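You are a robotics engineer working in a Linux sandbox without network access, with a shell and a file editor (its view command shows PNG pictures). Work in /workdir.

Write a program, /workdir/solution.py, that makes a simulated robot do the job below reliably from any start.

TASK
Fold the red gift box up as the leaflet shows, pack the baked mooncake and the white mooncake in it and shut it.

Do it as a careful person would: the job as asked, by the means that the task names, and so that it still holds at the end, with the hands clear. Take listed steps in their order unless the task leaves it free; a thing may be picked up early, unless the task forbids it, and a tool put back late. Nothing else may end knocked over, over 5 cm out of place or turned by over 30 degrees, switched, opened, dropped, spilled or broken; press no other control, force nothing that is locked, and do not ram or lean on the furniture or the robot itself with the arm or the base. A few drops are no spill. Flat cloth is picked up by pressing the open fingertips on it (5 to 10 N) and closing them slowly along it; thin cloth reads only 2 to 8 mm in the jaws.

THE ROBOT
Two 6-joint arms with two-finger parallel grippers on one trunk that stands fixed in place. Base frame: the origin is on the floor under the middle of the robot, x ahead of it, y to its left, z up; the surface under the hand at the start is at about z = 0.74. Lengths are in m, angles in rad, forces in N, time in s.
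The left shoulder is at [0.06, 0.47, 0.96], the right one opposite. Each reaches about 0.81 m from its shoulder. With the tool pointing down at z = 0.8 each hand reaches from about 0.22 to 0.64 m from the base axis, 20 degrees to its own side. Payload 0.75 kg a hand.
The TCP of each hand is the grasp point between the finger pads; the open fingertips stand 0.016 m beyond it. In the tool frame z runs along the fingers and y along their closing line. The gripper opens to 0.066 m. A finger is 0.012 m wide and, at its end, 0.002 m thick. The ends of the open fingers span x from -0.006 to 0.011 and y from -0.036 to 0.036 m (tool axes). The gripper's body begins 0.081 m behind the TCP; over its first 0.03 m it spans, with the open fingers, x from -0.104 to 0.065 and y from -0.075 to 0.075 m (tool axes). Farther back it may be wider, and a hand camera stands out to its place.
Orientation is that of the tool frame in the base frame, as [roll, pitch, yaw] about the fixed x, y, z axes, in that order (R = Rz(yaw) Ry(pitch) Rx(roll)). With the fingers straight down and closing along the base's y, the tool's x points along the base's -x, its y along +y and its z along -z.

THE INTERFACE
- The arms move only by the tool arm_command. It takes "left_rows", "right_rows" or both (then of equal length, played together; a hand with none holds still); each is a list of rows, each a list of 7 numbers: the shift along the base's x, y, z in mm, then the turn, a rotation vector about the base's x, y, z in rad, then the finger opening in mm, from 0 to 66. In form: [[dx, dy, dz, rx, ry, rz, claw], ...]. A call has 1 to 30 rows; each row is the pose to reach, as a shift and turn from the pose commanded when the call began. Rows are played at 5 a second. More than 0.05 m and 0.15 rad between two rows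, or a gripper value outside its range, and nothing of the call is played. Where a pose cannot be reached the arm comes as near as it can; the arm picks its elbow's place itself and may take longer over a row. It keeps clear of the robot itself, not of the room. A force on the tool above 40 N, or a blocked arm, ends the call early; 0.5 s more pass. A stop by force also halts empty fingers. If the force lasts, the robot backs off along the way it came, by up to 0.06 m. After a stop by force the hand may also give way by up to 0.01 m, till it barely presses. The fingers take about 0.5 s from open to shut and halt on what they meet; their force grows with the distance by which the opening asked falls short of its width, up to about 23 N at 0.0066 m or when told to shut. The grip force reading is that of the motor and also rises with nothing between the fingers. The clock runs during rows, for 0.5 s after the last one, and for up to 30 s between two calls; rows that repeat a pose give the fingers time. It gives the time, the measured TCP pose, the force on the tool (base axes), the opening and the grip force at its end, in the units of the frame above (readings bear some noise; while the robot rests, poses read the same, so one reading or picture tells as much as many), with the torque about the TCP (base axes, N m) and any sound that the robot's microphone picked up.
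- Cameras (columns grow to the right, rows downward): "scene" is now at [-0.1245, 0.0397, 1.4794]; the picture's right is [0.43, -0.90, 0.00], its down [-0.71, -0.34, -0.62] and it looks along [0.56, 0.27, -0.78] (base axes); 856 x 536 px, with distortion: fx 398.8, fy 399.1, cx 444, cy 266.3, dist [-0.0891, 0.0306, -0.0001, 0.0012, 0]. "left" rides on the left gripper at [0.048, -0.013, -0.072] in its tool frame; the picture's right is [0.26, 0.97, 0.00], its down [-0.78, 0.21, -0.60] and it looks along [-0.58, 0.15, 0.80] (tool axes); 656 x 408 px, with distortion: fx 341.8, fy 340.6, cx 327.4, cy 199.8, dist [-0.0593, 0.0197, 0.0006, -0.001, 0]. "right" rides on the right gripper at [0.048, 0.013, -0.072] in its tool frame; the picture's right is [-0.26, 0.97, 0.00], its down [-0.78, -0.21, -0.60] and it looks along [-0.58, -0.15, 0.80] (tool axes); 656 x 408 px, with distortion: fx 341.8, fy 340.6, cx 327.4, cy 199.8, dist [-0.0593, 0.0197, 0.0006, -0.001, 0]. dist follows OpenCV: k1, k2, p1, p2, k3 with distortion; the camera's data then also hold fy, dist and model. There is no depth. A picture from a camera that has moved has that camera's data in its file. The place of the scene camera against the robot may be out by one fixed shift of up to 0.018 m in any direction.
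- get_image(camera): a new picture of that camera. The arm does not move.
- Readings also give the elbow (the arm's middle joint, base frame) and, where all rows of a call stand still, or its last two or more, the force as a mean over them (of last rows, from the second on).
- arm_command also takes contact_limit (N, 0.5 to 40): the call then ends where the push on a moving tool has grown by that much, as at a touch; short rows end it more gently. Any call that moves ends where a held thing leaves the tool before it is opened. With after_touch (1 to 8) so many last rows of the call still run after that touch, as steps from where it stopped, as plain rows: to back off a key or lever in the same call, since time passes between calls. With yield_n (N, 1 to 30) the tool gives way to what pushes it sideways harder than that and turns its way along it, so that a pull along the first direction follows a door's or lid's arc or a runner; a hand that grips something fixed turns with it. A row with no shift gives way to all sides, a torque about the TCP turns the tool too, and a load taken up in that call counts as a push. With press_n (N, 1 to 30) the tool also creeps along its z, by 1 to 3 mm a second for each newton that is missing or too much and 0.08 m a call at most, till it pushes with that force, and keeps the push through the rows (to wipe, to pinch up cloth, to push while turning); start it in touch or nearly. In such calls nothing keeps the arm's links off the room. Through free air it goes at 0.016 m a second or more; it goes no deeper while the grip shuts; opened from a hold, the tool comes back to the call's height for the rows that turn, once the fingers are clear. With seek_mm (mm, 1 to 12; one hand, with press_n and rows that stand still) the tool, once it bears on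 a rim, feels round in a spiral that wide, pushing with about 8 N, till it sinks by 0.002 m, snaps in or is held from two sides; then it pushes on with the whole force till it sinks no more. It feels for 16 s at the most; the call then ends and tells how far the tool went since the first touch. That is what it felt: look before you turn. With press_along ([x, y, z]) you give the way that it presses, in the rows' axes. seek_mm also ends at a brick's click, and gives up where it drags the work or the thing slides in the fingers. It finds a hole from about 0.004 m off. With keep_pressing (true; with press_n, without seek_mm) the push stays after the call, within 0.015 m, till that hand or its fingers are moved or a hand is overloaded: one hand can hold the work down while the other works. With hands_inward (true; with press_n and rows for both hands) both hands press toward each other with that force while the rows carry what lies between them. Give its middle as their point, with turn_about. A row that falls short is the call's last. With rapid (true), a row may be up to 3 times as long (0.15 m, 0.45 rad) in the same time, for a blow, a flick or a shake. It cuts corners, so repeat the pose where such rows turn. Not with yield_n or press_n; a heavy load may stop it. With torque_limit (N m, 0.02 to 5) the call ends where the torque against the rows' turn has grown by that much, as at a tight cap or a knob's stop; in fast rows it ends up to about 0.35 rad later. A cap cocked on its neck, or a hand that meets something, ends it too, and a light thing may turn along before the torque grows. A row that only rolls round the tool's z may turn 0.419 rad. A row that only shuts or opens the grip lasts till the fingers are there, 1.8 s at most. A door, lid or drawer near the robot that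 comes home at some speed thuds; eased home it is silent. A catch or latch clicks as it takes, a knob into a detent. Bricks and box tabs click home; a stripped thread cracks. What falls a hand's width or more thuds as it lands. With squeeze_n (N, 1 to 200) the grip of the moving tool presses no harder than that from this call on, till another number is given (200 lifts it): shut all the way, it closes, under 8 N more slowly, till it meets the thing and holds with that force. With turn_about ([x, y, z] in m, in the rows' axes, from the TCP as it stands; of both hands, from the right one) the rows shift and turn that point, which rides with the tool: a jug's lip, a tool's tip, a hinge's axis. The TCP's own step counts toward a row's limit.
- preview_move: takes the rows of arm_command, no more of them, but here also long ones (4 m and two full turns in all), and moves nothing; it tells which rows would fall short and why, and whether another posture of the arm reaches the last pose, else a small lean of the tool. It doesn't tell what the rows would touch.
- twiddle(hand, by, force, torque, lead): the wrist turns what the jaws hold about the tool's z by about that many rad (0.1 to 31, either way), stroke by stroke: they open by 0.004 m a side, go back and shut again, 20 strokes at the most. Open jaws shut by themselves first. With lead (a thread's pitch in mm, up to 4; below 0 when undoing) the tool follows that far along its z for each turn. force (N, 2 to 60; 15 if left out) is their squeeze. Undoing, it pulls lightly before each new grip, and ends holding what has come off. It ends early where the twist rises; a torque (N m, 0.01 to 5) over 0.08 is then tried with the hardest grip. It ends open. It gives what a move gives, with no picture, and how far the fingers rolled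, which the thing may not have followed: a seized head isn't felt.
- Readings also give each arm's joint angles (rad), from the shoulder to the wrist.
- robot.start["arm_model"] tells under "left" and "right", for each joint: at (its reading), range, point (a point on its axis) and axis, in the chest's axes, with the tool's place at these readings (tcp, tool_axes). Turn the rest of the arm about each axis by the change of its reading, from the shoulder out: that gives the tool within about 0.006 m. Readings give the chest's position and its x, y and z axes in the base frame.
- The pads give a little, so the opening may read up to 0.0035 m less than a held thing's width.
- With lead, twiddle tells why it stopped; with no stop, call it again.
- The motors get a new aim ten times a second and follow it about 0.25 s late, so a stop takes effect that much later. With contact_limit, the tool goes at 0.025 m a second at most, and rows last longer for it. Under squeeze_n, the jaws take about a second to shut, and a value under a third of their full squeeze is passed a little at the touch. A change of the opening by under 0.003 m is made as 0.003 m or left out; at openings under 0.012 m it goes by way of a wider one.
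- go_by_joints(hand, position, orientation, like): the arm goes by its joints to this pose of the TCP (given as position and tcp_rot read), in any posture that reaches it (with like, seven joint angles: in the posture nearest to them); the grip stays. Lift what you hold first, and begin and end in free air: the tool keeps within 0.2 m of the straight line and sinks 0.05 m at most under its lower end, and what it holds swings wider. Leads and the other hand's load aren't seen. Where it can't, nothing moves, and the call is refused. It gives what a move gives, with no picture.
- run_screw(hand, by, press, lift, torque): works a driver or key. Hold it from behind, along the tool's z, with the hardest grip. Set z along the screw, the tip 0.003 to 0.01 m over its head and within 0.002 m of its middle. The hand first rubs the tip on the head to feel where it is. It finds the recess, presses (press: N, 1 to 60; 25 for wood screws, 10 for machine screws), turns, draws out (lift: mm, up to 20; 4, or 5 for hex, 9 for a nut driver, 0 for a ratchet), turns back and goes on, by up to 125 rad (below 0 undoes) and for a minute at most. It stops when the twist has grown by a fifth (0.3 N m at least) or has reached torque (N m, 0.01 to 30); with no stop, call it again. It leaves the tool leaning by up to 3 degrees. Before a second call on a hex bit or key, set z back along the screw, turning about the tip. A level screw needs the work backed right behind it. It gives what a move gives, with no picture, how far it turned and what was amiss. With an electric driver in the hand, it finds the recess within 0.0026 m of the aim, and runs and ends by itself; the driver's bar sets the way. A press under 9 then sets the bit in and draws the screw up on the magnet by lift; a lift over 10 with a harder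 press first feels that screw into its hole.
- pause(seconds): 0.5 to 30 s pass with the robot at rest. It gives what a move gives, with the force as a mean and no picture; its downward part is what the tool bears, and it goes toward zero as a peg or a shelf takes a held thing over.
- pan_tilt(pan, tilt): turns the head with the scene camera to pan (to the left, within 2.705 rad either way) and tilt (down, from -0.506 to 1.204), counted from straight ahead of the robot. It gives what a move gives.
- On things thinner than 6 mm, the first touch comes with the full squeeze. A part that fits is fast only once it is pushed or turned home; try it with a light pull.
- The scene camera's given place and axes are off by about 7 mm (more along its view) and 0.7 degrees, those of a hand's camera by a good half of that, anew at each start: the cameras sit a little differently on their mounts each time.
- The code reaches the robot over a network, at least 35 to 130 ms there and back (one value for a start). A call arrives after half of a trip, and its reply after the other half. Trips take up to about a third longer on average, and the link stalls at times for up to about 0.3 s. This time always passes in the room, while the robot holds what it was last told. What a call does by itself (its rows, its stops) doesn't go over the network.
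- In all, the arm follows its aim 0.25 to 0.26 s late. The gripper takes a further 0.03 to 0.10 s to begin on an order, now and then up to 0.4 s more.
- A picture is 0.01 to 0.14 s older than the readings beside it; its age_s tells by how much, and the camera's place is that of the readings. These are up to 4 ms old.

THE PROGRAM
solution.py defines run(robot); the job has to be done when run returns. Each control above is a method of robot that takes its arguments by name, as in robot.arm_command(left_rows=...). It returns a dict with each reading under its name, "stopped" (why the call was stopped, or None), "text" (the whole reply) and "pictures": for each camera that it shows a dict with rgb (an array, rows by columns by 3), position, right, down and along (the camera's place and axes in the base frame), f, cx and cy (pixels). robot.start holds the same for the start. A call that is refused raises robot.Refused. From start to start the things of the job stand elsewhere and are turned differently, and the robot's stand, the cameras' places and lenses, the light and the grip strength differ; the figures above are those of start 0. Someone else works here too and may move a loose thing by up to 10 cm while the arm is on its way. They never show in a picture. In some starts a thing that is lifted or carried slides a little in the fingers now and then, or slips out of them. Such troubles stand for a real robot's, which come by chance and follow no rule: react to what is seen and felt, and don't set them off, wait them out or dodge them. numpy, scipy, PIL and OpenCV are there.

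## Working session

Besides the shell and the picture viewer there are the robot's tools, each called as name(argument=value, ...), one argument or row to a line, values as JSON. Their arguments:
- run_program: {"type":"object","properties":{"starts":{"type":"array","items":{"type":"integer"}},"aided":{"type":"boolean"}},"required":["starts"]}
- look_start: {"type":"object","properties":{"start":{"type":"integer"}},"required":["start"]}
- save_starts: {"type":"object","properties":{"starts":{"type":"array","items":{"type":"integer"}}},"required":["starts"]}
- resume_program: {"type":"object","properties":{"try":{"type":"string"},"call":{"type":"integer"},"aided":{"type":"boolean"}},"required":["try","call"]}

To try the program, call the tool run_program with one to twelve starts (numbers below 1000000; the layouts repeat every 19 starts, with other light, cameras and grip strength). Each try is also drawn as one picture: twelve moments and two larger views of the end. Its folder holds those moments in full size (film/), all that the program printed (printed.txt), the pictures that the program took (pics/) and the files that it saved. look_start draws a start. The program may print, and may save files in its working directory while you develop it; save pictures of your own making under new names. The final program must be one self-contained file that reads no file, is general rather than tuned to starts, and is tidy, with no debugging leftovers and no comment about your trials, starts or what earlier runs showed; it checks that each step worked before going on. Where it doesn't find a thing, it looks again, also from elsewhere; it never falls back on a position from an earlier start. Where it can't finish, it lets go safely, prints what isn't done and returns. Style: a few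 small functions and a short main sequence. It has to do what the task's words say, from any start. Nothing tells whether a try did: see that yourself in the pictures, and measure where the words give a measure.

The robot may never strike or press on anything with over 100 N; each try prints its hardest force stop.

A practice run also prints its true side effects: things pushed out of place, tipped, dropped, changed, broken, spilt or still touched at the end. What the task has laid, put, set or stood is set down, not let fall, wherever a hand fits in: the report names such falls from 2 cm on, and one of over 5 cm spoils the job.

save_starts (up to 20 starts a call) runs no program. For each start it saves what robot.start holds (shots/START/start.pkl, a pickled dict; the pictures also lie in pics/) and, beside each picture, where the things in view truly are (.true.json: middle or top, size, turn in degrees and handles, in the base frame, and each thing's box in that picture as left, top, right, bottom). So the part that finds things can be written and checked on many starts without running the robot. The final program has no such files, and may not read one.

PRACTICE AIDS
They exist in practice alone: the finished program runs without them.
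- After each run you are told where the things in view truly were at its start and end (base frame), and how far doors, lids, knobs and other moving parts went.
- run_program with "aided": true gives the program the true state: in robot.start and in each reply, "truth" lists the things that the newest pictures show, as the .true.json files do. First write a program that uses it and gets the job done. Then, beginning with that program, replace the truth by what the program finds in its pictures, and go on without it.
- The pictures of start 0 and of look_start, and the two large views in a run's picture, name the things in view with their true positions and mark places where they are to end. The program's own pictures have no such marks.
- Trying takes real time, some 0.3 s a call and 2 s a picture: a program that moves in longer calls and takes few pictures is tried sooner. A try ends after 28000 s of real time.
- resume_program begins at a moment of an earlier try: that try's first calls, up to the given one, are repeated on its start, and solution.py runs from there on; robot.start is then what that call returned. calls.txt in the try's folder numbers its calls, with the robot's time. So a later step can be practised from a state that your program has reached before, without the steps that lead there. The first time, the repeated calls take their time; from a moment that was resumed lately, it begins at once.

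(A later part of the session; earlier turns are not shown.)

```bash
cd /workdir; cat dev/world.py dev/main.py
```

```text
# ---------------------------------------------------------------- what is known
CAKES, CAKE_RADIUS, CAKE_HEIGHT = ('baked', 'white'), 27.5, 31.0
PLATFORM = (182, 872)                      # the robot's own platform lies nearer and lower than this


class World:
    """The arms and the box, with one joint estimate of the arms' errors and the box's place."""
    ARM_SPREAD = np.r_[np.radians([0.8, 0.8, 0.8, 2.5, 3, 4]), 7, 7, 7, np.radians([0.4, 0.4, 0.4])]
    JITTER = np.r_[[0.45] * 3, [0.002] * 3]

    def __init__(self, robot):
        self.robot = robot
        self.arms = self.left, self.right = Arm(robot, 'left'), Arm(robot, 'right')
        self.left.other, self.right.other = self.right, self.left
        self.state = np.zeros(27)
        self.left.error, self.right.error, self.place = self.state[:12], self.state[12:24], self.state[24:]
        self.spread = np.diag(np.r_[self.ARM_SPREAD, self.ARM_SPREAD, 0, 0, 0] ** 2)
        self.angles = {name: 0.0 for name in PANELS}
        self.doubt = {}                    # of the hinges that have been bent, in degrees
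        self.locked = False                # whether the front wall is
        self.handled = []                  # the hinges that a hand has been at since they were last measured
        self.cakes, self.packed = {}, {}   # the cakes on the table; those in the box, in its frame
        self.edge = 250.0                  # how far ahead the table begins
        self.scene_shift = np.zeros(3)     # the error of the scene camera's place
        self.astray = False                # whether the last picture showed the box out of its place
        self.mishaps = 0                   # in the step at hand; after them, other ways are tried
        self.dice = np.random.default_rng(0)

    def clicks(self):
        return self.left.clicks + self.right.clicks

    def box(self, place=None):
        x, y, yaw = self.place if place is None else place
        return frame(spin(Z, yaw), (x, y, TABLE))

    @contextmanager
    def supposing(self, place):
        here, self.place[:] = self.place.copy(), place
        try:
            yield
        finally:
            self.place[:] = here

    def panel(self, name, changed=()):
        return self.box() @ fold({**self.angles, **dict(changed)})[name]

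    def hinge(self, name, changed=()):
        """A frame on this hinge: x leads away from it in the parent's plane, z is the parent's inward normal."""
        parent, point, away, _ = PANELS[name]
        return self.panel(parent, changed) @ frame(np.array([(*away, 0), np.cross(Z, (*away, 0)), Z]).T, (*point, CARD / 2))

    def loosen(self, shift, turn):
        """The box may have moved by about so many mm and degrees."""
        self.spread[24:, 24:] += np.diag([shift, shift, np.radians(turn)]) ** 2

    def expect(self, name, angle, doubt):
        self.angles[name] = angle
        self.doubt = {n: d for n, d in {**self.doubt, name: doubt}.items() if d}

    def look(self, arm, *unsure):
        """Update the estimate from this hand's picture, seeking the unsure hinges anew; the first one must show."""
        view, part = arm.view(), slice(0, 12) if arm is self.left else slice(12, 24)
        for cake in self.packed.values() if self.angles['lid'] < 70 else ():
            view.mask(apply(self.box(), cake + CAKE * (1.15, 1.15, 1)))

        def seen(state):
            return arm.mount @ inv(arm.pose(state[part])) @ self.box(state[24:])

        box, G = seen(self.state), np.zeros((6, 27))
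        for i in range(27):
            change = seen(self.state + 1e-4 * np.eye(27)[i]) @ inv(box)
            G[:, i] = np.r_[apply(change, PIVOT) - PIVOT, rotvec(change[:3, :3])] / 1e-4
        spread = G @ self.spread @ G.T + np.diag(self.JITTER ** 2)
        fit = find_edges(view, box, spread, self.angles, self.doubt, unsure)
        self.misfit = misfit(view, *((fit.box, fit.angles) if fit else (box, self.angles)))  #D
        self.astray = misfit(view, box, self.angles) > 0.04
        DEBUG(self, arm, view, box, fit, spread, unsure)  #D
        if not (fit and fit.count > 40 and fit.share - 4 * misfit(view, fit.box, fit.angles) > 0.5 and arm.mount_seen):
            return False
        vague = [n for n in unsure if sum(fit.support[m] for m in family([n])) < 12 or fit.doubt[n] > 2.5]
        if unsure and unsure[0] in vague:
            return False
        if np.linalg.norm(fit.step[:3]) > 10 and fit.step @ inv(spread) @ fit.step > 40:
            print('   surprise',fit.step[:3])  #D
            self.loosen(25, 5)
            spread = G @ self.spread @ G.T + np.diag(self.JITTER ** 2)
        gain = self.spread @ G.T @ inv(spread)
        self.state += gain @ fit.step
        self.spread -= gain @ (spread - fit.spread) @ gain.T
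        self.angles.update({name: angle for name, angle in fit.angles.items() if name not in vague})
        self.doubt.update({name: max(doubt, 1.5) for name, doubt in fit.doubt.items() if name not in vague})
        self.handled = self.handled * (not unsure)
        return True

    def check(self, arm):
        """A last look before a hand comes down on the box."""
        if not self.look(arm) and self.astray:
            raise Trouble('the box is not where it was')

    def viewpoints(self, arm, names):
        """Poses of this hand from which these panels show their angles well, the best first."""
        target = np.mean([apply(self.panel(n), (*np.mean(PANELS[n][3], 0), 0)) for n in names], 0)
        other, near = hull(arm.other.aim, arm.other.gap, 10), 160 + min(6 * np.sqrt(self.spread[24, 24]), 130)
        obstacles, views = np.vstack([self.obstacles(), other]), []
        for distance in near + np.array([0, 50, 120, 200, 290]):
            turns = [lean(bearing(SHOULDER[arm.side] - target), tilt, heading) for tilt in (5, 30) for heading in range(0, 360, 30)]
            aside = apply(inv(arm.mount), np.array([0, -0.15, 1]) * distance)
            if len(views) < 14:
                views += self.rank([Move(arm, [(frame(R, target - R @ aside), 66)], distance / 500) for R in turns], obstacles)
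        for view in views:
            T = view.path[0][0]
            box = arm.mount @ inv(T) @ self.box()
            hands = apply(arm.mount @ inv(T), np.vstack([hull(T, 66), other]))
            panels, points, pixels, normals = box_edges(arm.lens, box, self.angles, masked=False)
            clear = cKDTree(arm.lens.pixels(hands[hands[:, 2] > 15])).query(pixels)[0] > 20
            worth = [min(clear[~np.isin(panels, family(set(names) - {'bottom'}))].sum(), 150) / 3]
            for name in set(names) - {'bottom'}:
                turned = apply(box, carry(fold({**self.angles, name: self.angles[name] + 1}), panels, points))
                worth.append(np.minimum(abs(((arm.lens.pixels(turned) - pixels) * normals).sum(1)), 1.5)[clear].sum())
            view.penalty += view.cost / 2 + sum(apart(arm.aim, T)) / 600 + sum(20 / (value + 1) for value in worth)
        return [view.path[0][0] for view in sorted(views, key=lambda view: view.penalty)]

    def tour(self, arm, names, count, step=35):
        """Take the hand to so many viewpoints, one after the other, that differ by this many degrees."""
        visited = []
        for T in self.viewpoints(arm, names or ['bottom']):
            if len(visited) < count and all(apart(T, A)[1] > step for A in visited):
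                visited.append(T)
                self.travel(arm, T, 66)
                yield T

    def inspect(self, arm, *names):
        """Find the box's place and measure these hinges, from several places if need be."""
        if not names and self.look(arm):
            return
        for _ in self.tour(arm, names, 4):
            if self.look(arm, *[name for name in names if name != 'bottom']):
                return
            self.loosen(6, 3)
        raise Trouble(f"cannot make out the box's {' and '.join(names) or 'place'}")

    def calibrate(self, arm):
        """Look at the box from many sides, which shows the errors of this arm."""
        self.park(arm.other)
        self.inspect(arm, 'bottom')
        seen = [self.look(arm) for _ in self.tour(arm, (), 5, 45)]
        print('calib',arm.side,seen,np.degrees(arm.error[:6]),arm.error[6:9],self.place[:2],'%.1f'%np.degrees(self.place[2]),tstr(arm.reply))  #D
        if not all(seen[-1:]) or sum(seen) < len(seen) / 2:
            raise Trouble(f'the {arm.side} hand does not see the box')

    def scenes(self):
        """Pictures of the scene camera with both hands out of the way; the head turns for each further one."""
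        for arm in self.arms:
            self.park(arm)
        for pan in (None, -0.1, 0.8, 0.4):
            if pan is not None:
                self.robot.pan_tilt(pan=pan, tilt=0.9)
            view = View(self.robot.get_image(camera='scene')['pictures']['scene'])
            view.pose[:3, 3] += self.scene_shift
            yield view

    def survey(self, measure):
        """Find the box and the loose cakes anew with the scene camera; then measure the box with the nearer hand."""
        found, cakes = (0,), {name: None for name in CAKES if name not in self.packed}
        flat = max(self.angles.values()) < 25
        turns = np.arange(-180, 180, 4) if flat else np.arange(-60, 61, 4)
        for view in self.scenes():
            found = max(found, search_box(view, self.angles, wrapped(self.place[2] + np.radians(turns))))
            cakes = {name: search_cake(view, name == 'baked', Arm.MIDDLE * (1, 0, 1), 450) if cake is None else cake
                     for name, cake in cakes.items()}
            if found[0] > 0.7 and all(cake is not None for cake in cakes.values()):
                break
        self.cakes = {name: cake for name, cake in cakes.items() if cake is not None}
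        print('survey',np.array(found),cakes)  #D
        if found[0] < 0.35:
            raise Trouble('cannot find the box')
        self.place[:] = found[1:]
        self.loosen(18, 4)
        rough = self.box()[:3, 3]
        measure(self.left if self.place[1] > 0 else self.right)
        shift = self.box()[:3, 3] - rough
        if np.linalg.norm(shift) < 70 and flat:
            self.scene_shift += shift
            self.cakes = {name: cake + shift for name, cake in self.cakes.items()}

    def card(self, changed=()):
        """Points all over the card, in the box's frame, and the panel of each."""
        names = np.array(list(PANELS))[CHART[SURFACE[:, 1] + 250, SURFACE[:, 0] + 250]]
        return names, carry(fold({**self.angles, **dict(changed)}), names, SURFACE + Z * CARD / 2)

    def obstacles(self, spare=(), changed=()):
        """Points on the cakes and on the raised panels, except the spared ones."""
        names, card = self.card(changed)
        return np.vstack([apply(self.box(), card[(card[:, 2] > 8) & ~np.isin(names, spare)]), np.zeros((1, 3))]
                         + [cake + CAKE for cake in self.cakes.values()]
                         + [apply(self.box(), cake + CAKE) for cake in self.packed.values()])

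    def cost(self, arm, poses, obstacles):
        """How awkward these (pose, opening) pairs are for the arm; from 1 on they cannot be used."""
        costs = [strain(arm.side, pose[0]) for pose in poses]
        if max(costs) >= 1:
            return max(costs) + 10
        for T, gap, *_ in poses:
            x, y, z = (points := hull(T, gap)).T
            room = min(obstacles.query(points, distance_upper_bound=20)[0].min(), z[:len(BODY)].min() - TABLE,
                       np.maximum(x - PLATFORM[0], z - PLATFORM[1]).min() + 4, self.beyond(points).min())
            costs.append(max(16 - room, 0) / 12)
        return max(costs) + 0.1 * np.mean(costs) - 0.1

    def beyond(self, points):
        """How far these points keep from what stands around the free part of the table."""
        x, y, z = np.moveaxis(points, -1, 0)
        return np.minimum(np.max([self.edge + 310 + np.minimum(0.5 * (z - TABLE), 70) - x, y - 120, z - 1020], 0),
                          np.max([self.edge + 170 - x, 430 - y, z - 1020], 0))

    def rank(self, options, obstacles):
        """The usable ones of these moves, the least awkward first."""
        tree = cKDTree(obstacles)
        moves = [SimpleNamespace(**{**vars(move), 'cost': self.cost(move.arm, sample(move.path), tree)}) for move in options]
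        for move in moves:
            move.penalty += 0.12 * max(self.mishaps - 1, 0) * self.dice.random()
        return sorted((move for move in moves if move.cost < 1), key=lambda move: move.cost + move.penalty)

    def travel(self, arm, T, gap=None, spare=()):
        """Take the hand there by a way that keeps clear of everything."""
        gap, other = arm.gap if gap is None else gap, arm.other
        obstacles = cKDTree(np.vstack([self.obstacles(spare), hull(other.aim, other.gap, 6)]))

        def lifted(A, height):
            return frame(p=Z * max(TABLE + height - A[2, 3], 0)) @ A

        def awkward(way):
            poses = [(between(arm.side, A, B, share), max(gap, arm.gap)) for A, B in zip([arm.aim] + way, way)
                     for share in np.linspace(0, 1, 3 + int(apart(A, B)[0] / 20 + apart(A, B)[1] / 10))[1:-1]]
            return self.cost(arm, poses, obstacles)

        ways = [[T]] + [[lifted(arm.aim, height), *via, lifted(T, height), T]
                        for via in ([], [REST[arm.side]]) for height in (90, 130, 180, 250)]
        enough = max(0.6, self.cost(arm, [(arm.aim, arm.gap), (T, gap)], obstacles) + 0.05)
        way = next((way for way in ways if awkward(way) < enough), None) or min(ways, key=awkward)
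        arm.follow([(A, gap) for A in way], 40)
        arm.arrive()

    def park(self, arm):
        if apart(arm.aim, REST[arm.side])[0] > 20:
            self.travel(arm, REST[arm.side])


def sample(path):
    return path[::len(path) // 9 + 1] + path[-1:] * (len(path) > 8)


SURFACE = np.array([(x, y, 0) for x in range(-132, 133, 6) for y in range(-160, 240, 6) if CHART[y + 250, x + 250] >= 0])
CAKE = np.array([(r * np.cos(a), r * np.sin(a), z) for a in np.arange(0, 6.28, 0.3)
                 for r, z in ((CAKE_RADIUS, 8), (CAKE_RADIUS, 19), (CAKE_RADIUS, CAKE_HEIGHT), (13, CAKE_HEIGHT))])
REST = {'left': frame(lean(0, 0, 60), (290, 370, 930)), 'right': frame(lean(0, 0, 120), (290, -270, 930))}


# ---------------------------------------------------------------- the job
def get_bearings(world):
    """Find the box and the cakes, learn the arms' errors from the blank, and find the table's edge."""
    world.survey(world.calibrate)
    world.calibrate(world.right)
    for x in (280, 320, 245):
        world.travel(world.right, frame(lean(0, 0, 180), (x, -200, 940)), 66)
        view = world.right.view()
        DEBUGPIC(view)  #D
        if edge := table_front(view):
            world.edge = edge
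            return
    raise Trouble("cannot make out the table's edge")


def lay_out(world):
    clear_table(world, 15)
    slide(world, TWO_HANDS_Y)
    for arm in world.arms[::-1]:
        world.calibrate(arm)


def let_go(world):
    """Take both hands off whatever they touch, and up."""
    for arm in world.arms:
        arm.halted()
        arm.laden, arm.gap = False, arm.opening
        with suppress(Trouble, world.robot.Refused):
            arm.go(gap=min(arm.opening + 8, 66) if arm.opening > 1.5 else 0, squeeze_n=200)
        with suppress(Trouble, world.robot.Refused):
            arm.go(raised(arm.aim, max(TABLE + 170 - arm.aim[2, 3], 0)), pace=12)


def recover(world):
    """After a mishap: find everything anew, and measure the hinges that may have moved."""
    for arm in world.arms:
        world.park(arm)
        arm.anchor(arm.aim)
    world.survey(lambda arm: world.inspect(arm, *world.handled or ['bottom']))
    if world.angles['back'] < 25:
        clear_table(world, 35)


def attempt(world, step, *names):
    for world.mishaps in range(len(OTHER_PLACES)):
        try:
            if world.mishaps and step is not get_bearings:
                recover(world)
            return step(world, *names)
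        except (Trouble, world.robot.Refused) as trouble:
            print('TROUBLE',step.__name__,names,trouble,'|',tstr(world.left.reply))  #D
            let_go(world)
            reason = str(trouble)
    raise Trouble(reason)


STEPS = [(get_bearings,), (lay_out,), (lift_edge, 'top'), (crease, 'side+'), (crease, 'side-'),
         (fold_ear, 'fear+'), (fold_ear, 'bear+'), (fold_ear, 'fear-'), (fold_ear, 'bear-'), (crease, 'front'), (lock_front,),
         (lift_edge, 'wing+'), (lift_edge, 'wing-'), (lift_edge, 'flap'), (crease, 'wing+'), (crease, 'wing-'), (crease, 'flap'),
         (raise_back,), (pack_cake, 'baked'), (pack_cake, 'white'), (shut_lid,)]


def run(robot):
    world = World(robot)
    world, first = BEGIN(world)  #D
    for arm in world.arms:
        if first: continue  #D
        arm.anchor(REST[arm.side])
    for i, (step, *names) in enumerate(STEPS):
        if i < first: continue  #D
        if not MARK(world, i): break  #D
        try:
            attempt(world, step, *names)
        except Trouble as trouble:
            print(f'Not done ({trouble}):', ', '.join(' '.join([step.__name__, *names]) for step, *names in STEPS[i:]))
            return
    for arm in world.arms:
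        world.park(arm)
```

```bash
cd /workdir; sed -n 1,400p dev/steps.py
```

```text
# ---------------------------------------------------------------- folding
WORK_X, NEAREST_X, ONE_HAND_Y, TWO_HANDS_Y, LID_Y = 405, 385, 160, 50, -70      # where the box lies for each kind of work
# How far the free edge is from the crease, where along it a finger may go, where the other hand may hold the card,
# where the box lies meanwhile, the angle to bend it to, and the angle that must stay.
FLAPS = {
    'side': (50.5, (0, -18, 18, -36, 36), [(0, -20), (0, -36), (0, 20), (0, 36)], TWO_HANDS_Y, 162, 87),
    'top': (55, (0, -15, 15)),
    'front': (106.2, (0, -15, 15), [(0, 15), (0, 0), (0, 28)], TWO_HANDS_Y, 88, 30),
    'wing': (42.1, (0,), [(-10, 150), (-30, 150), (-10, 125), (-10, 175), (-40, 125)], LID_Y, 156, 89),
    'flap': (42.1, (0, -40, 40), [(45, 160), (-45, 160), (35, 150), (-35, 150)], LID_Y, 95, 42),
}
OTHER_PLACES = [(0, 0), (0, 0), (15, -25), (-10, 25), (25, 0), (0, -35)]        # added after so many mishaps
EAR_STAGES = [(-35, 1), (5, 1), (40, 1), (70, 1), (100, 1), (35, 0), (100, 0), (165, 0)]      # angle, other finger inside?
AJAR = 145                         # the lid's angle to the table while its flap is bent in
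# A spot on the blank's edge, the point of its long axis about which a push there turns it, and what must lie flat.
SHOVES = [((66, 215), -57, ('back', 186.1)), ((77, -138), 121, ('front', 106.2))]


def bearing(vector):
    return np.degrees(np.arctan2(vector[1], vector[0]))


def raised(T, height):
    return frame(p=Z * height) @ T


def Move(arm, path, penalty=0.0, **details):
    return SimpleNamespace(arm=arm, path=path, penalty=penalty, **details)


def holds(world, spots, tilts=(15, 30, 40, 47)):
    """Ways of pressing the card down at one of these spots."""
    moves = []
    for arm, (rank, spot) in product(world.arms, enumerate(spots)):
        point = apply(world.box(), (*spot, CARD)[:3])
        home = bearing(SHOULDER[arm.side] - point)
        for azimuth, tilt in product(home + np.array([-50, -25, 0, 25, 50]), tilts):
            moves.append(Move(arm, [(fingertip(lean(azimuth, tilt, azimuth + 90), point), 0)], 0.05 * rank, point=point))
    return moves


def pair(world, moves, spare, holders, bends, what):
    """The best of these moves together with a way for the other hand to hold the box, clear of the card as it bends."""
    obstacles, pairs = np.vstack([world.obstacles(changed=bend) for bend in [()] + bends]), []
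    usable = {arm: world.rank([holder for holder in holders if holder.arm is not arm], obstacles) for arm in world.arms}
    for move in world.rank([move for move in moves if usable[move.arm]], world.obstacles(spare))[:30]:
        if pairs and move.cost + move.penalty > pairs[0][0]:
            break
        swept = np.vstack([hull(T, gap, 8) for T, gap, *_ in move.path[::len(move.path) // 9 + 1]])
        for holder in world.rank(usable[move.arm], np.vstack([obstacles, swept]))[:1]:
            lever = abs(np.cross(holder.point - move.point, move.line)[2]) if hasattr(move, 'line') else 0
            pairs.append((move.cost + move.penalty + 0.7 * holder.cost ** 2 + holder.penalty + lever / 100, move, holder))
            pairs.sort(key=lambda pair: pair[0])
    if not pairs:
        raise Trouble(f'no room to {what}')
    return pairs[0][1:]


def hold(world, move, force=15):
    T, gap = move.path[0]
    world.travel(move.arm, raised(T, 25), gap)
    world.check(move.arm)
    move.arm.follow([(T,), (T, gap, -Z * force)], 7)
    world.loosen(2, 1)


def skim(world, move, force, pace):
    """Press the fingertips down, draw them along the move's path at the height where they touched, and lift them."""
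    arm = move.arm
    world.park(arm.other)
    hold(world, move, force)
    touch = (arm.pose() - arm.aim)[2, 3]
    arm.follow([(raised(T, touch), 0, -force * Z) for T, _ in move.path[1:]], pace)
    lag = (arm.aim - arm.pose())[:3, 3] * (1, 1, 0)
    SKIM[:]=arm.side[0],'touch %.1f'%touch,'lag',lag[:2],'dz %.1f'%(arm.pose()-arm.aim)[2,3],'F',np.array(arm.reply[arm.side+'_wrist_force']).round(),'reach %.0f'%np.hypot(*(arm.aim[:3,3]-SHOULDER[arm.side])[:2])  #D
    arm.follow([(frame(p=lag) @ arm.aim, None, -force * Z), (frame(p=lag / 2) @ arm.aim,)], 7)
    arm.rise(75)


def placed(places, points):
    """Points of the box's frame as they lie with the box at each of these places (x, y, yaw)."""
    x, y, z = np.transpose(points)
    flat = (x + 1j * y) * np.exp(1j * places[:, 2:]) + places[:, :1] + 1j * places[:, 1:2]
    return np.stack([flat.real, flat.imag, TABLE + z + 0 * flat.real], -1)


def crowding(world, places):
    """How far the box would stray from the free part of the table at each of these places."""
    points = placed(places, carry(fold(world.angles), OUTLINE[0][::5], OUTLINE[1][::5]))
    room = np.min([world.beyond(points) - 24, points[..., 0] - 120]
                  + [np.linalg.norm((points - cake)[..., :2], axis=2) - CAKE_RADIUS - 15 for cake in world.cakes.values()], (0, 2))
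    return np.maximum(-room, 0)


def berths(world, wish):
    """Places to which the box might be dragged, and how crowded the way to each is."""
    shifts = np.array([(0, 0, 0), *product(range(-180, 181, 9), range(-280, 281, 14), [0])], float)
    shifts[1:, :2] += (wish - world.place[:2] + (4.5, 7)) % (9, 14) - (4.5, 7)
    return world.place + shifts, sum(crowding(world, world.place + share * shifts) for share in (0.33, 0.66))


def haul(world, goal):
    """Take the box by its locked front wall and slide it, square to the robot, to this place; False if no hand can."""
    goal = np.r_[goal[:2], goal[2] - wrapped(goal[2])]
    grips = [fingertip(rot(Y, slant) @ lean(0, 0, heading), (0, -48.2, 38)) for slant in range(-30, 31, 15) for heading in (90, -90)]
    moves = [Move(arm, [(world.box(place) @ T, 30) for place in np.linspace(world.place, goal, 4)], abs(T[0, 2]) / 4)
             for arm, T in product(world.arms, grips) if world.locked]
    for move in world.rank(moves, world.obstacles(list(PANELS)))[:1]:
        arm, start = move.arm, move.path[0][0]
        world.park(arm.other)
        world.travel(arm, raised(start, 60), 30)
        world.check(arm)
        arm.go(raised(start, 24), pace=15)
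        arm.settle()
        arm.follow([(start,)] + [(start, 0)] * 4, 15, squeeze_n=12)
        g=arm.opening  #D
        if not 5 < arm.opening < 14:
            raise Trouble('the front wall is not in the fingers')
        arm.follow([(T,) for T, _ in move.path[1:]], 8)
        arm.settle(2)
        arm.follow([(arm.aim, 30)] * 3 + [(raised(arm.aim, 80), 66)], 15, squeeze_n=200)
        world.loosen(4, 3)
        world.place[:] = goal
        world.inspect(arm)
        print('   haul',arm.side[0],'cost %.2f grip %.1f'%(move.cost,g),'to',goal[:2].round(),'miss',(world.place-goal)[:2].round(),'yaw %.0f'%np.degrees(world.place[2]),tstr(arm.reply))  #D
        return True
    return False


def drag(world, goal):
    """Slide the box to this place under pressed fingertips, unless it can be taken by its wall."""
    if haul(world, goal):
        return
    spots = [(0, 0), (0, 30), (0, -30)] + [(0, 149)] * int(world.angles['back'] < 4)
    shift = np.r_[goal[:2] - world.place[:2], 0]
    moves = [move for move in world.rank(holds(world, spots, (0, 15, 30, 42)), world.obstacles())
             if move.point[0] + min(shift[0], 0) > world.edge + 25]
    for move in moves:
        move.path = [(frame(p=share * shift) @ move.path[0][0], 0) for share in np.linspace(0, 1, 4)]
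        move.penalty += move.cost / 2
    move = best(world, moves, world.obstacles(list(PANELS)), 'slide the box')
    skim(world, move, 13, 12)
    world.loosen(2 + np.linalg.norm(shift) / 12, 3)
    world.place[:] = goal
    world.inspect(move.arm)
    print('   drag',shift[:2].round(),'to',goal[:2].round(),'miss',(world.place-goal)[:2].round(),'yaw %.0f %.0f'%tuple(np.degrees([goal[2],world.place[2]])),*SKIM)  #D


def swung(places, pivot, turn):
    """These places of the box after it has turned by so many degrees about a point of its long axis."""
    after = places + (0, 0, np.radians(turn))
    after[:, :2] += (placed(places, [(0, pivot, 0)]) - placed(after, [(0, pivot, 0)]))[:, 0, :2]
    return after


def shoves(world, place, spot, pivot, turn):
    """The usable ways for shut fingertips to slide on the table and push this spot of the blank's edge round."""
    stages, moves = [(0, 20)] + [(turn * share, 5) for share in np.linspace(0, 1, 6)], []
    points = [placed(swung(place[None], pivot, angle), [spot + room * np.sign(spot[0]) * X])[0, 0] for angle, room in stages]
    for arm, swing, more, roll in product(world.arms, (0, -45, 45), (0, 12, -12), (90, 30, 150)):
        homes = [SHOULDER[arm.side] - point for point in points]
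        turns = [lean(bearing(home) + swing, np.interp(np.hypot(*home[:2]), (480, 690), (3, 30)) + more, bearing(home) + roll)
                 for home in homes]
        moves.append(Move(arm, [(fingertip(R, point), 0) for R, point in zip(turns, points)], abs(swing) / 300))
    with world.supposing(place):
        return world.rank(moves, world.obstacles([name for name in family(['lid']) if world.angles[name] < 25]))


def shove(world, move, spot, pivot, turn):
    NOTE('shove', move)  #D
    skim(world, move, 4, 8)
    goal=swung(world.place[None], pivot, turn)[0]  #D
    world.place[:] = swung(world.place[None], pivot, turn)[0]
    world.loosen(4 + abs(turn) / 5, 2 + abs(turn) / 10)
    world.inspect(move.arm)
    print('   shove',spot[:2],'%.0f'%turn,'to',goal[:2].round(),'miss',(world.place-goal)[:2].round(),'yaw %.0f %.0f'%tuple(np.degrees([goal[2],world.place[2]])),*SKIM)  #D


def turn_box(world, wish, askew):
    """One step toward turning the box square: a shove at one end, or a drag that makes room for one; False if neither can be."""
    places, crowd = berths(world, wish)
    distance, options = np.linalg.norm((places - world.place)[:, :2], axis=1), []
    for ((x, y), pivot, panel), most in product(SHOVES, (50, 35, 20)):
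        if abs(slope(world, *panel)) > 12:
            continue
        turn = -np.clip(askew, -most, most)
        spot = np.array([x * np.sign(turn * y), y, 0])
        cost = crowd + (50 + 0.3 * distance) * (distance > 0) - 3 * abs(turn) + 60 * max(world.mishaps - 1, 0) * world.dice.random()
        for share in (0, 0.4, 0.8, 1.1):
            after = swung(places, pivot, share * turn)
            finger = placed(after, [spot + np.sign(spot[0]) * X * (5 if share else 20)])[:, 0]
            reach = np.min([np.linalg.norm((finger - shoulder)[:, :2], axis=1) for shoulder in SHOULDER.values()], 0)
            stray = np.max([max(world.edge + 18, 222) - finger[:, 0], 80 - world.beyond(finger), reach - 670,
                            (350 - reach) / 2, world.edge + 70 - after[:, 0], 0 * reach], 0)
            cost = cost + crowding(world, after) ** 2 / 10 + 10 * stray
        cost += 0.15 * np.linalg.norm(after[:, :2] - wish, axis=1)
        options += [(cost[i], i, spot, pivot, turn) for i in cost.argsort()[:8]]
    for cost, i, *how in sorted(options, key=lambda option: option[0]):
        for move in shoves(world, places[i], *how):
            print('  turn plan %.0f'%cost,places[i][:2]-world.place[:2],how)  #D
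            drag(world, places[i]) if distance[i] else shove(world, move, *how)
            return True
    return False


def slide(world, y):
    """Bring the box, square to the robot, to this distance to the left."""
    wish = np.add((max(WORK_X, world.edge + 100), y), OTHER_PLACES[world.mishaps])
    drags = 0
    for _ in range(30):
        askew = np.degrees(wrapped(world.place[2]))
        places, crowd = berths(world, wish)
        cost = (np.linalg.norm((places[:, :2] - wish) * (1.3, 1), axis=1) + crowd + crowding(world, places) ** 2 / 5
                + 6 * np.maximum(max(world.edge + 95, NEAREST_X) - places[:, 0], 0))
        if abs(askew) > 3 + 2 * drags and haul(world, places[cost.argmin()]):
            drags += 1
        elif not (abs(askew) > 8 + drags and turn_box(world, wish, askew)):
            if cost[0] < cost.min() + 18 + 5 * drags:
                return
            drag(world, places[cost.argmin()])
            drags += 1
    raise Trouble('the box does not slide')


def station(world, y, plan):
    """Slide the box to this distance to the left, and on from there till the hands have room; gives their moves."""
    def awkward(place):
        with world.supposing(place), suppress(Trouble):
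            return max(move.cost for move in plan())
        return 2

    slide(world, y)
    for bearable in (0.9, 0.96, 1):
        with suppress(Trouble):
            moves = plan()
            if max(move.cost for move in moves) < bearable:
                NOTE('', *moves)  #D
                return moves
        places = world.place + sorted(product((0, -16, 16, -32, 32), (0, -28, 28, -56, 56), [0]), key=np.linalg.norm)
        costs = []
        for place in places[1:][(crowding(world, places) < 18)[1:] & (places[1:, 0] > world.edge + 80)]:
            costs.append((awkward(place), *place))
            if costs[-1][0] < 0.78:
                break
        if costs and min(costs)[0] < awkward(world.place) - 0.05:
            drag(world, np.array(min(costs)[1:]))
    return plan()


def best(world, moves, obstacles, what):
    moves = world.rank(moves, obstacles)
    if not moves:
        raise Trouble(f'no room to {what}')
    return moves[0]


def on_flap(hinge, length, how, angle, gap=66, bite=0.0):
    """The pose with the finger at the lower edge of a flap at this angle, its tip reaching so far past that edge."""
    R, finger, along = how
    out, up = rot(-Y, angle) @ X, rot(-Y, angle) @ Z
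    face = unit(hinge[:3, :3].T @ R @ (0, finger * 0.09, -1) * (1, 0, 1))
    point = length * out - CARD / 2 * up + along * Y - bite * (face if face[0] < out[0] else out)
    return fingertip(R, apply(hinge, point), finger, gap)


def arc(hinge, length, how, start, end):
    """The way of a finger that pushes a flap over by its face."""
    path = []
    for angle in np.linspace(start, end, int((end - start) / 7) + 2):
        bite = max(np.clip(length * np.sin(np.radians(start)) - 1, 0, 12), np.interp(angle, (45, 75), (0, 12)))
        push = rot(-Y, angle) @ (-np.interp(angle, (30, 70), (5, 0)), 0, min(0.3 * (angle - start), 0.08 * angle))
        gap = np.interp(angle, (15, 55, 140), (66, 30, 24))
        path.append((on_flap(hinge, length, how, angle, gap, bite), gap, hinge[:3, :3] @ push))
    return path


def sweeps(world, name, length, alongs, end):
    hinge, moves = world.hinge(name), []
    out, side = hinge[:3, 0], hinge[:3, 1]
    for arm, along, tilt, slant, finger in product(world.arms, alongs, (10, 18), range(-40, 41, 10), (1, -1)):
        how = rot(side, tilt) @ rot(out, slant) @ lean(0, 0, bearing(finger * out)), finger, along
        if strain(arm.side, fingertip(how[0], hinge[:3, 3])) < 1.2:
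            moves.append(Move(arm, arc(hinge, length, how, slope(world, name, length), end), abs(slant) / 150, how=how,
                              point=apply(hinge, along * Y), line=out))
    return moves


def slope(world, name, length):
    """The angle at which a flap's far edge stands, seen from its hinge; there may be more creases between."""
    _, hinge, away, _ = PANELS[name]
    x, y = np.add(hinge, np.multiply(away, length - 2))
    last = list(PANELS)[CHART[int(y) + 250, int(x) + 250]]
    out, _, up = apply(inv(world.hinge(name)) @ world.panel(last), (x, y, CARD / 2))
    return np.degrees(np.arctan2(up, out))


def pinch(hinge, length, how, angle, slack):
    """The pose and opening with one fingertip on the card behind a crease and the other at the flap's edge."""
    slant, finger, along = how
    out, side = hinge[:3, 0], hinge[:3, 1]
    pin = np.array([length - 63, along, CARD / 2])
    span = rot(-Y, angle) @ (length + slack, along, 0.5 - CARD / 2) - pin
    gap = min(np.linalg.norm(span), 66)
    R = rot(side, -np.degrees(np.arctan2(span[2], span[0]))) @ rot(out, slant) @ lean(0, 0, bearing(finger * out))
    return fingertip(R, apply(hinge, pin), -finger, gap), gap


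def prise(world, name, length, alongs):
    """Pin the card with one finger, nip the edge of a flat flap with the other and tip it up, so that it stays ajar."""
    def plan():
        moves = [Move(arm, [pinch(world.hinge(name), length, how, angle, 3) for angle in (0, 38)], abs(how[0]) / 100, how=how)
                 for arm, how in product(world.arms, product(range(-36, 37, 12), (1, -1), alongs))]
        return [best(world, moves, world.obstacles(family([name])), 'lift the ' + name)]

    def at(angle, slack):
        return pinch(world.hinge(name), length, move.how, angle, slack)[0]

    move, = station(world, ONE_HAND_Y, plan)
    arm, press = move.arm, -30 * Z
    world.park(arm.other)
    world.travel(arm, raised(at(0, 3), 40), 66)
    world.inspect(arm)
    arm.go(raised(at(0, 3), 4), pace=15)
    arm.settle()
    world.handled = [name]
    arm.follow([(at(0, 3),), (at(0, 3), 66, press)], 8)
    arm.follow([(at(0, -1), 42, press)] * 2, 13, squeeze_n=8 if name in ('top', 'flap') else 6.5)
    g0=arm.opening  #D
    rep(world,arm,'     0',move.how[1])  #D
    for g in ((3,7,12,20),(29,38)):
        arm.follow([(at(angle, -1), 42, press) for angle in g], 8)
        rep(world,arm,'     %d'%g[-1],move.how[1])  #D
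    print('   prise',name,'%.1f %.1f'%(g0,arm.opening),tstr(arm.reply))  #D
    arm.follow([(at(38, 6), 66, press / 6), (at(38, 6), 66), (raised(at(34, 6), 10),), (raised(at(20, 6), 45),)], 15)
    world.expect(name, 14, 5)
    world.loosen(6, 2)
    world.inspect(arm, name)
    print('   prised',astr(world.angles),'|',tstr(arm.reply))  #D


def sweep(world, name, length, alongs, spots, y, end):
    """Push a lifted flap over to this angle, hold it there a while and let it come back; the other hand holds the box."""
    move, holder = station(world, y, lambda: pair(world, sweeps(world, name, length, alongs, end), family([name]),
                                                  holds(world, spots), [{name: end * i / 5} for i in (2, 3, 4, 5)], 'fold the ' + name))
    arm, out, rest = move.arm, world.hinge(name)[:3, 0], 0.58 * end
    ears = family([name])[1:] * name.startswith('side')
    world.park(arm)
    hold(world, holder, 18)
    world.travel(arm, frame(p=15 * out + 45 * Z) @ move.path[0][0], 66)
    world.check(arm)
    print('   before',astr(world.angles),'|',tstr(arm.reply))  #D
    path = arc(world.hinge(name), length, move.how, slope(world, name, length), end)
    arm.follow([(frame(p=12 * out + 20 * Z) @ path[0][0], 66), (frame(p=5 * out + 3 * Z) @ path[0][0],)], 20)
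    arm.settle()
    world.handled = [name, *ears]
    arm.follow(path, 6, squeeze_n=200)
    rep(world, arm, ' end', move.how[1])  #D
    arm.insist(world.hinge(name)[:3, :3] @ rot(-Y, end) @ Z, np.interp(end, (90, 150), (6, 30)))
    rep(world, arm, ' end', move.how[1]); print(arm.push)  #D
    world.robot.pause(seconds=3)
    back = arc(world.hinge(name), length, move.how, rest - 8, end)[::-1]
    arm.follow([(frame(p=out * 12 * i / len(back)) @ T, gap) for i, (T, gap, _) in enumerate(back)], 15)
    arm.rise(50, 66)
    holder.arm.rise(40)
    for ear in ears:
        world.expect(ear, -30, 8)
    world.expect(name, rest, 8)
    world.loosen(2, 1)
    world.inspect(arm, name, *ears)
    print(name,'seen',astr(world.angles),'|',tstr(arm.reply))  #D


def lift_edge(world, name):
    length, alongs = FLAPS[name.strip('+-')][:2]
    for _ in range(5):
        if np.radians(slope(world, name, length)) * length > 5:
            return
        prise(world, name, length, alongs[:3])
    raise Trouble(f'the edge of the {name} does not lift')


def crease(world, name):
    """Bend a flap so far over that it stays up."""
    length, alongs, spots, y, end, enough = FLAPS[name.strip('+-')]
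    for _ in range(4):
        if world.angles[name] > enough:
            return
        lift_edge(world, 'top' if name == 'front' and world.angles[name] < 4 else name)
        sweep(world, name, length, alongs, [(-x if '-' in name else x, y) for x, y in spots], y, end)
    if world.angles[name] < enough - 6:
        raise Trouble(f'the {name} does not stay up')


def straddle(hinge, axis, finger, angle, inside, clear):
    """The pose and opening with one finger behind an ear at this angle and the other inside or outside its side."""
    axis, turn, up = hinge[:3, :3].T @ axis, rot(-Y, angle), np.sign(hinge[2, 1]) * Y
    faces = [(turn @ X * (40 if inside else 36), -turn @ Z, 0, finger),
             (-16 * X, Z, clear, -finger) if inside else (-X * np.interp(angle, (30, 100), (22, 34)), -Z, clear, -finger)]
    tips = [point + 10 * normal for point, normal, _, _ in faces]
```

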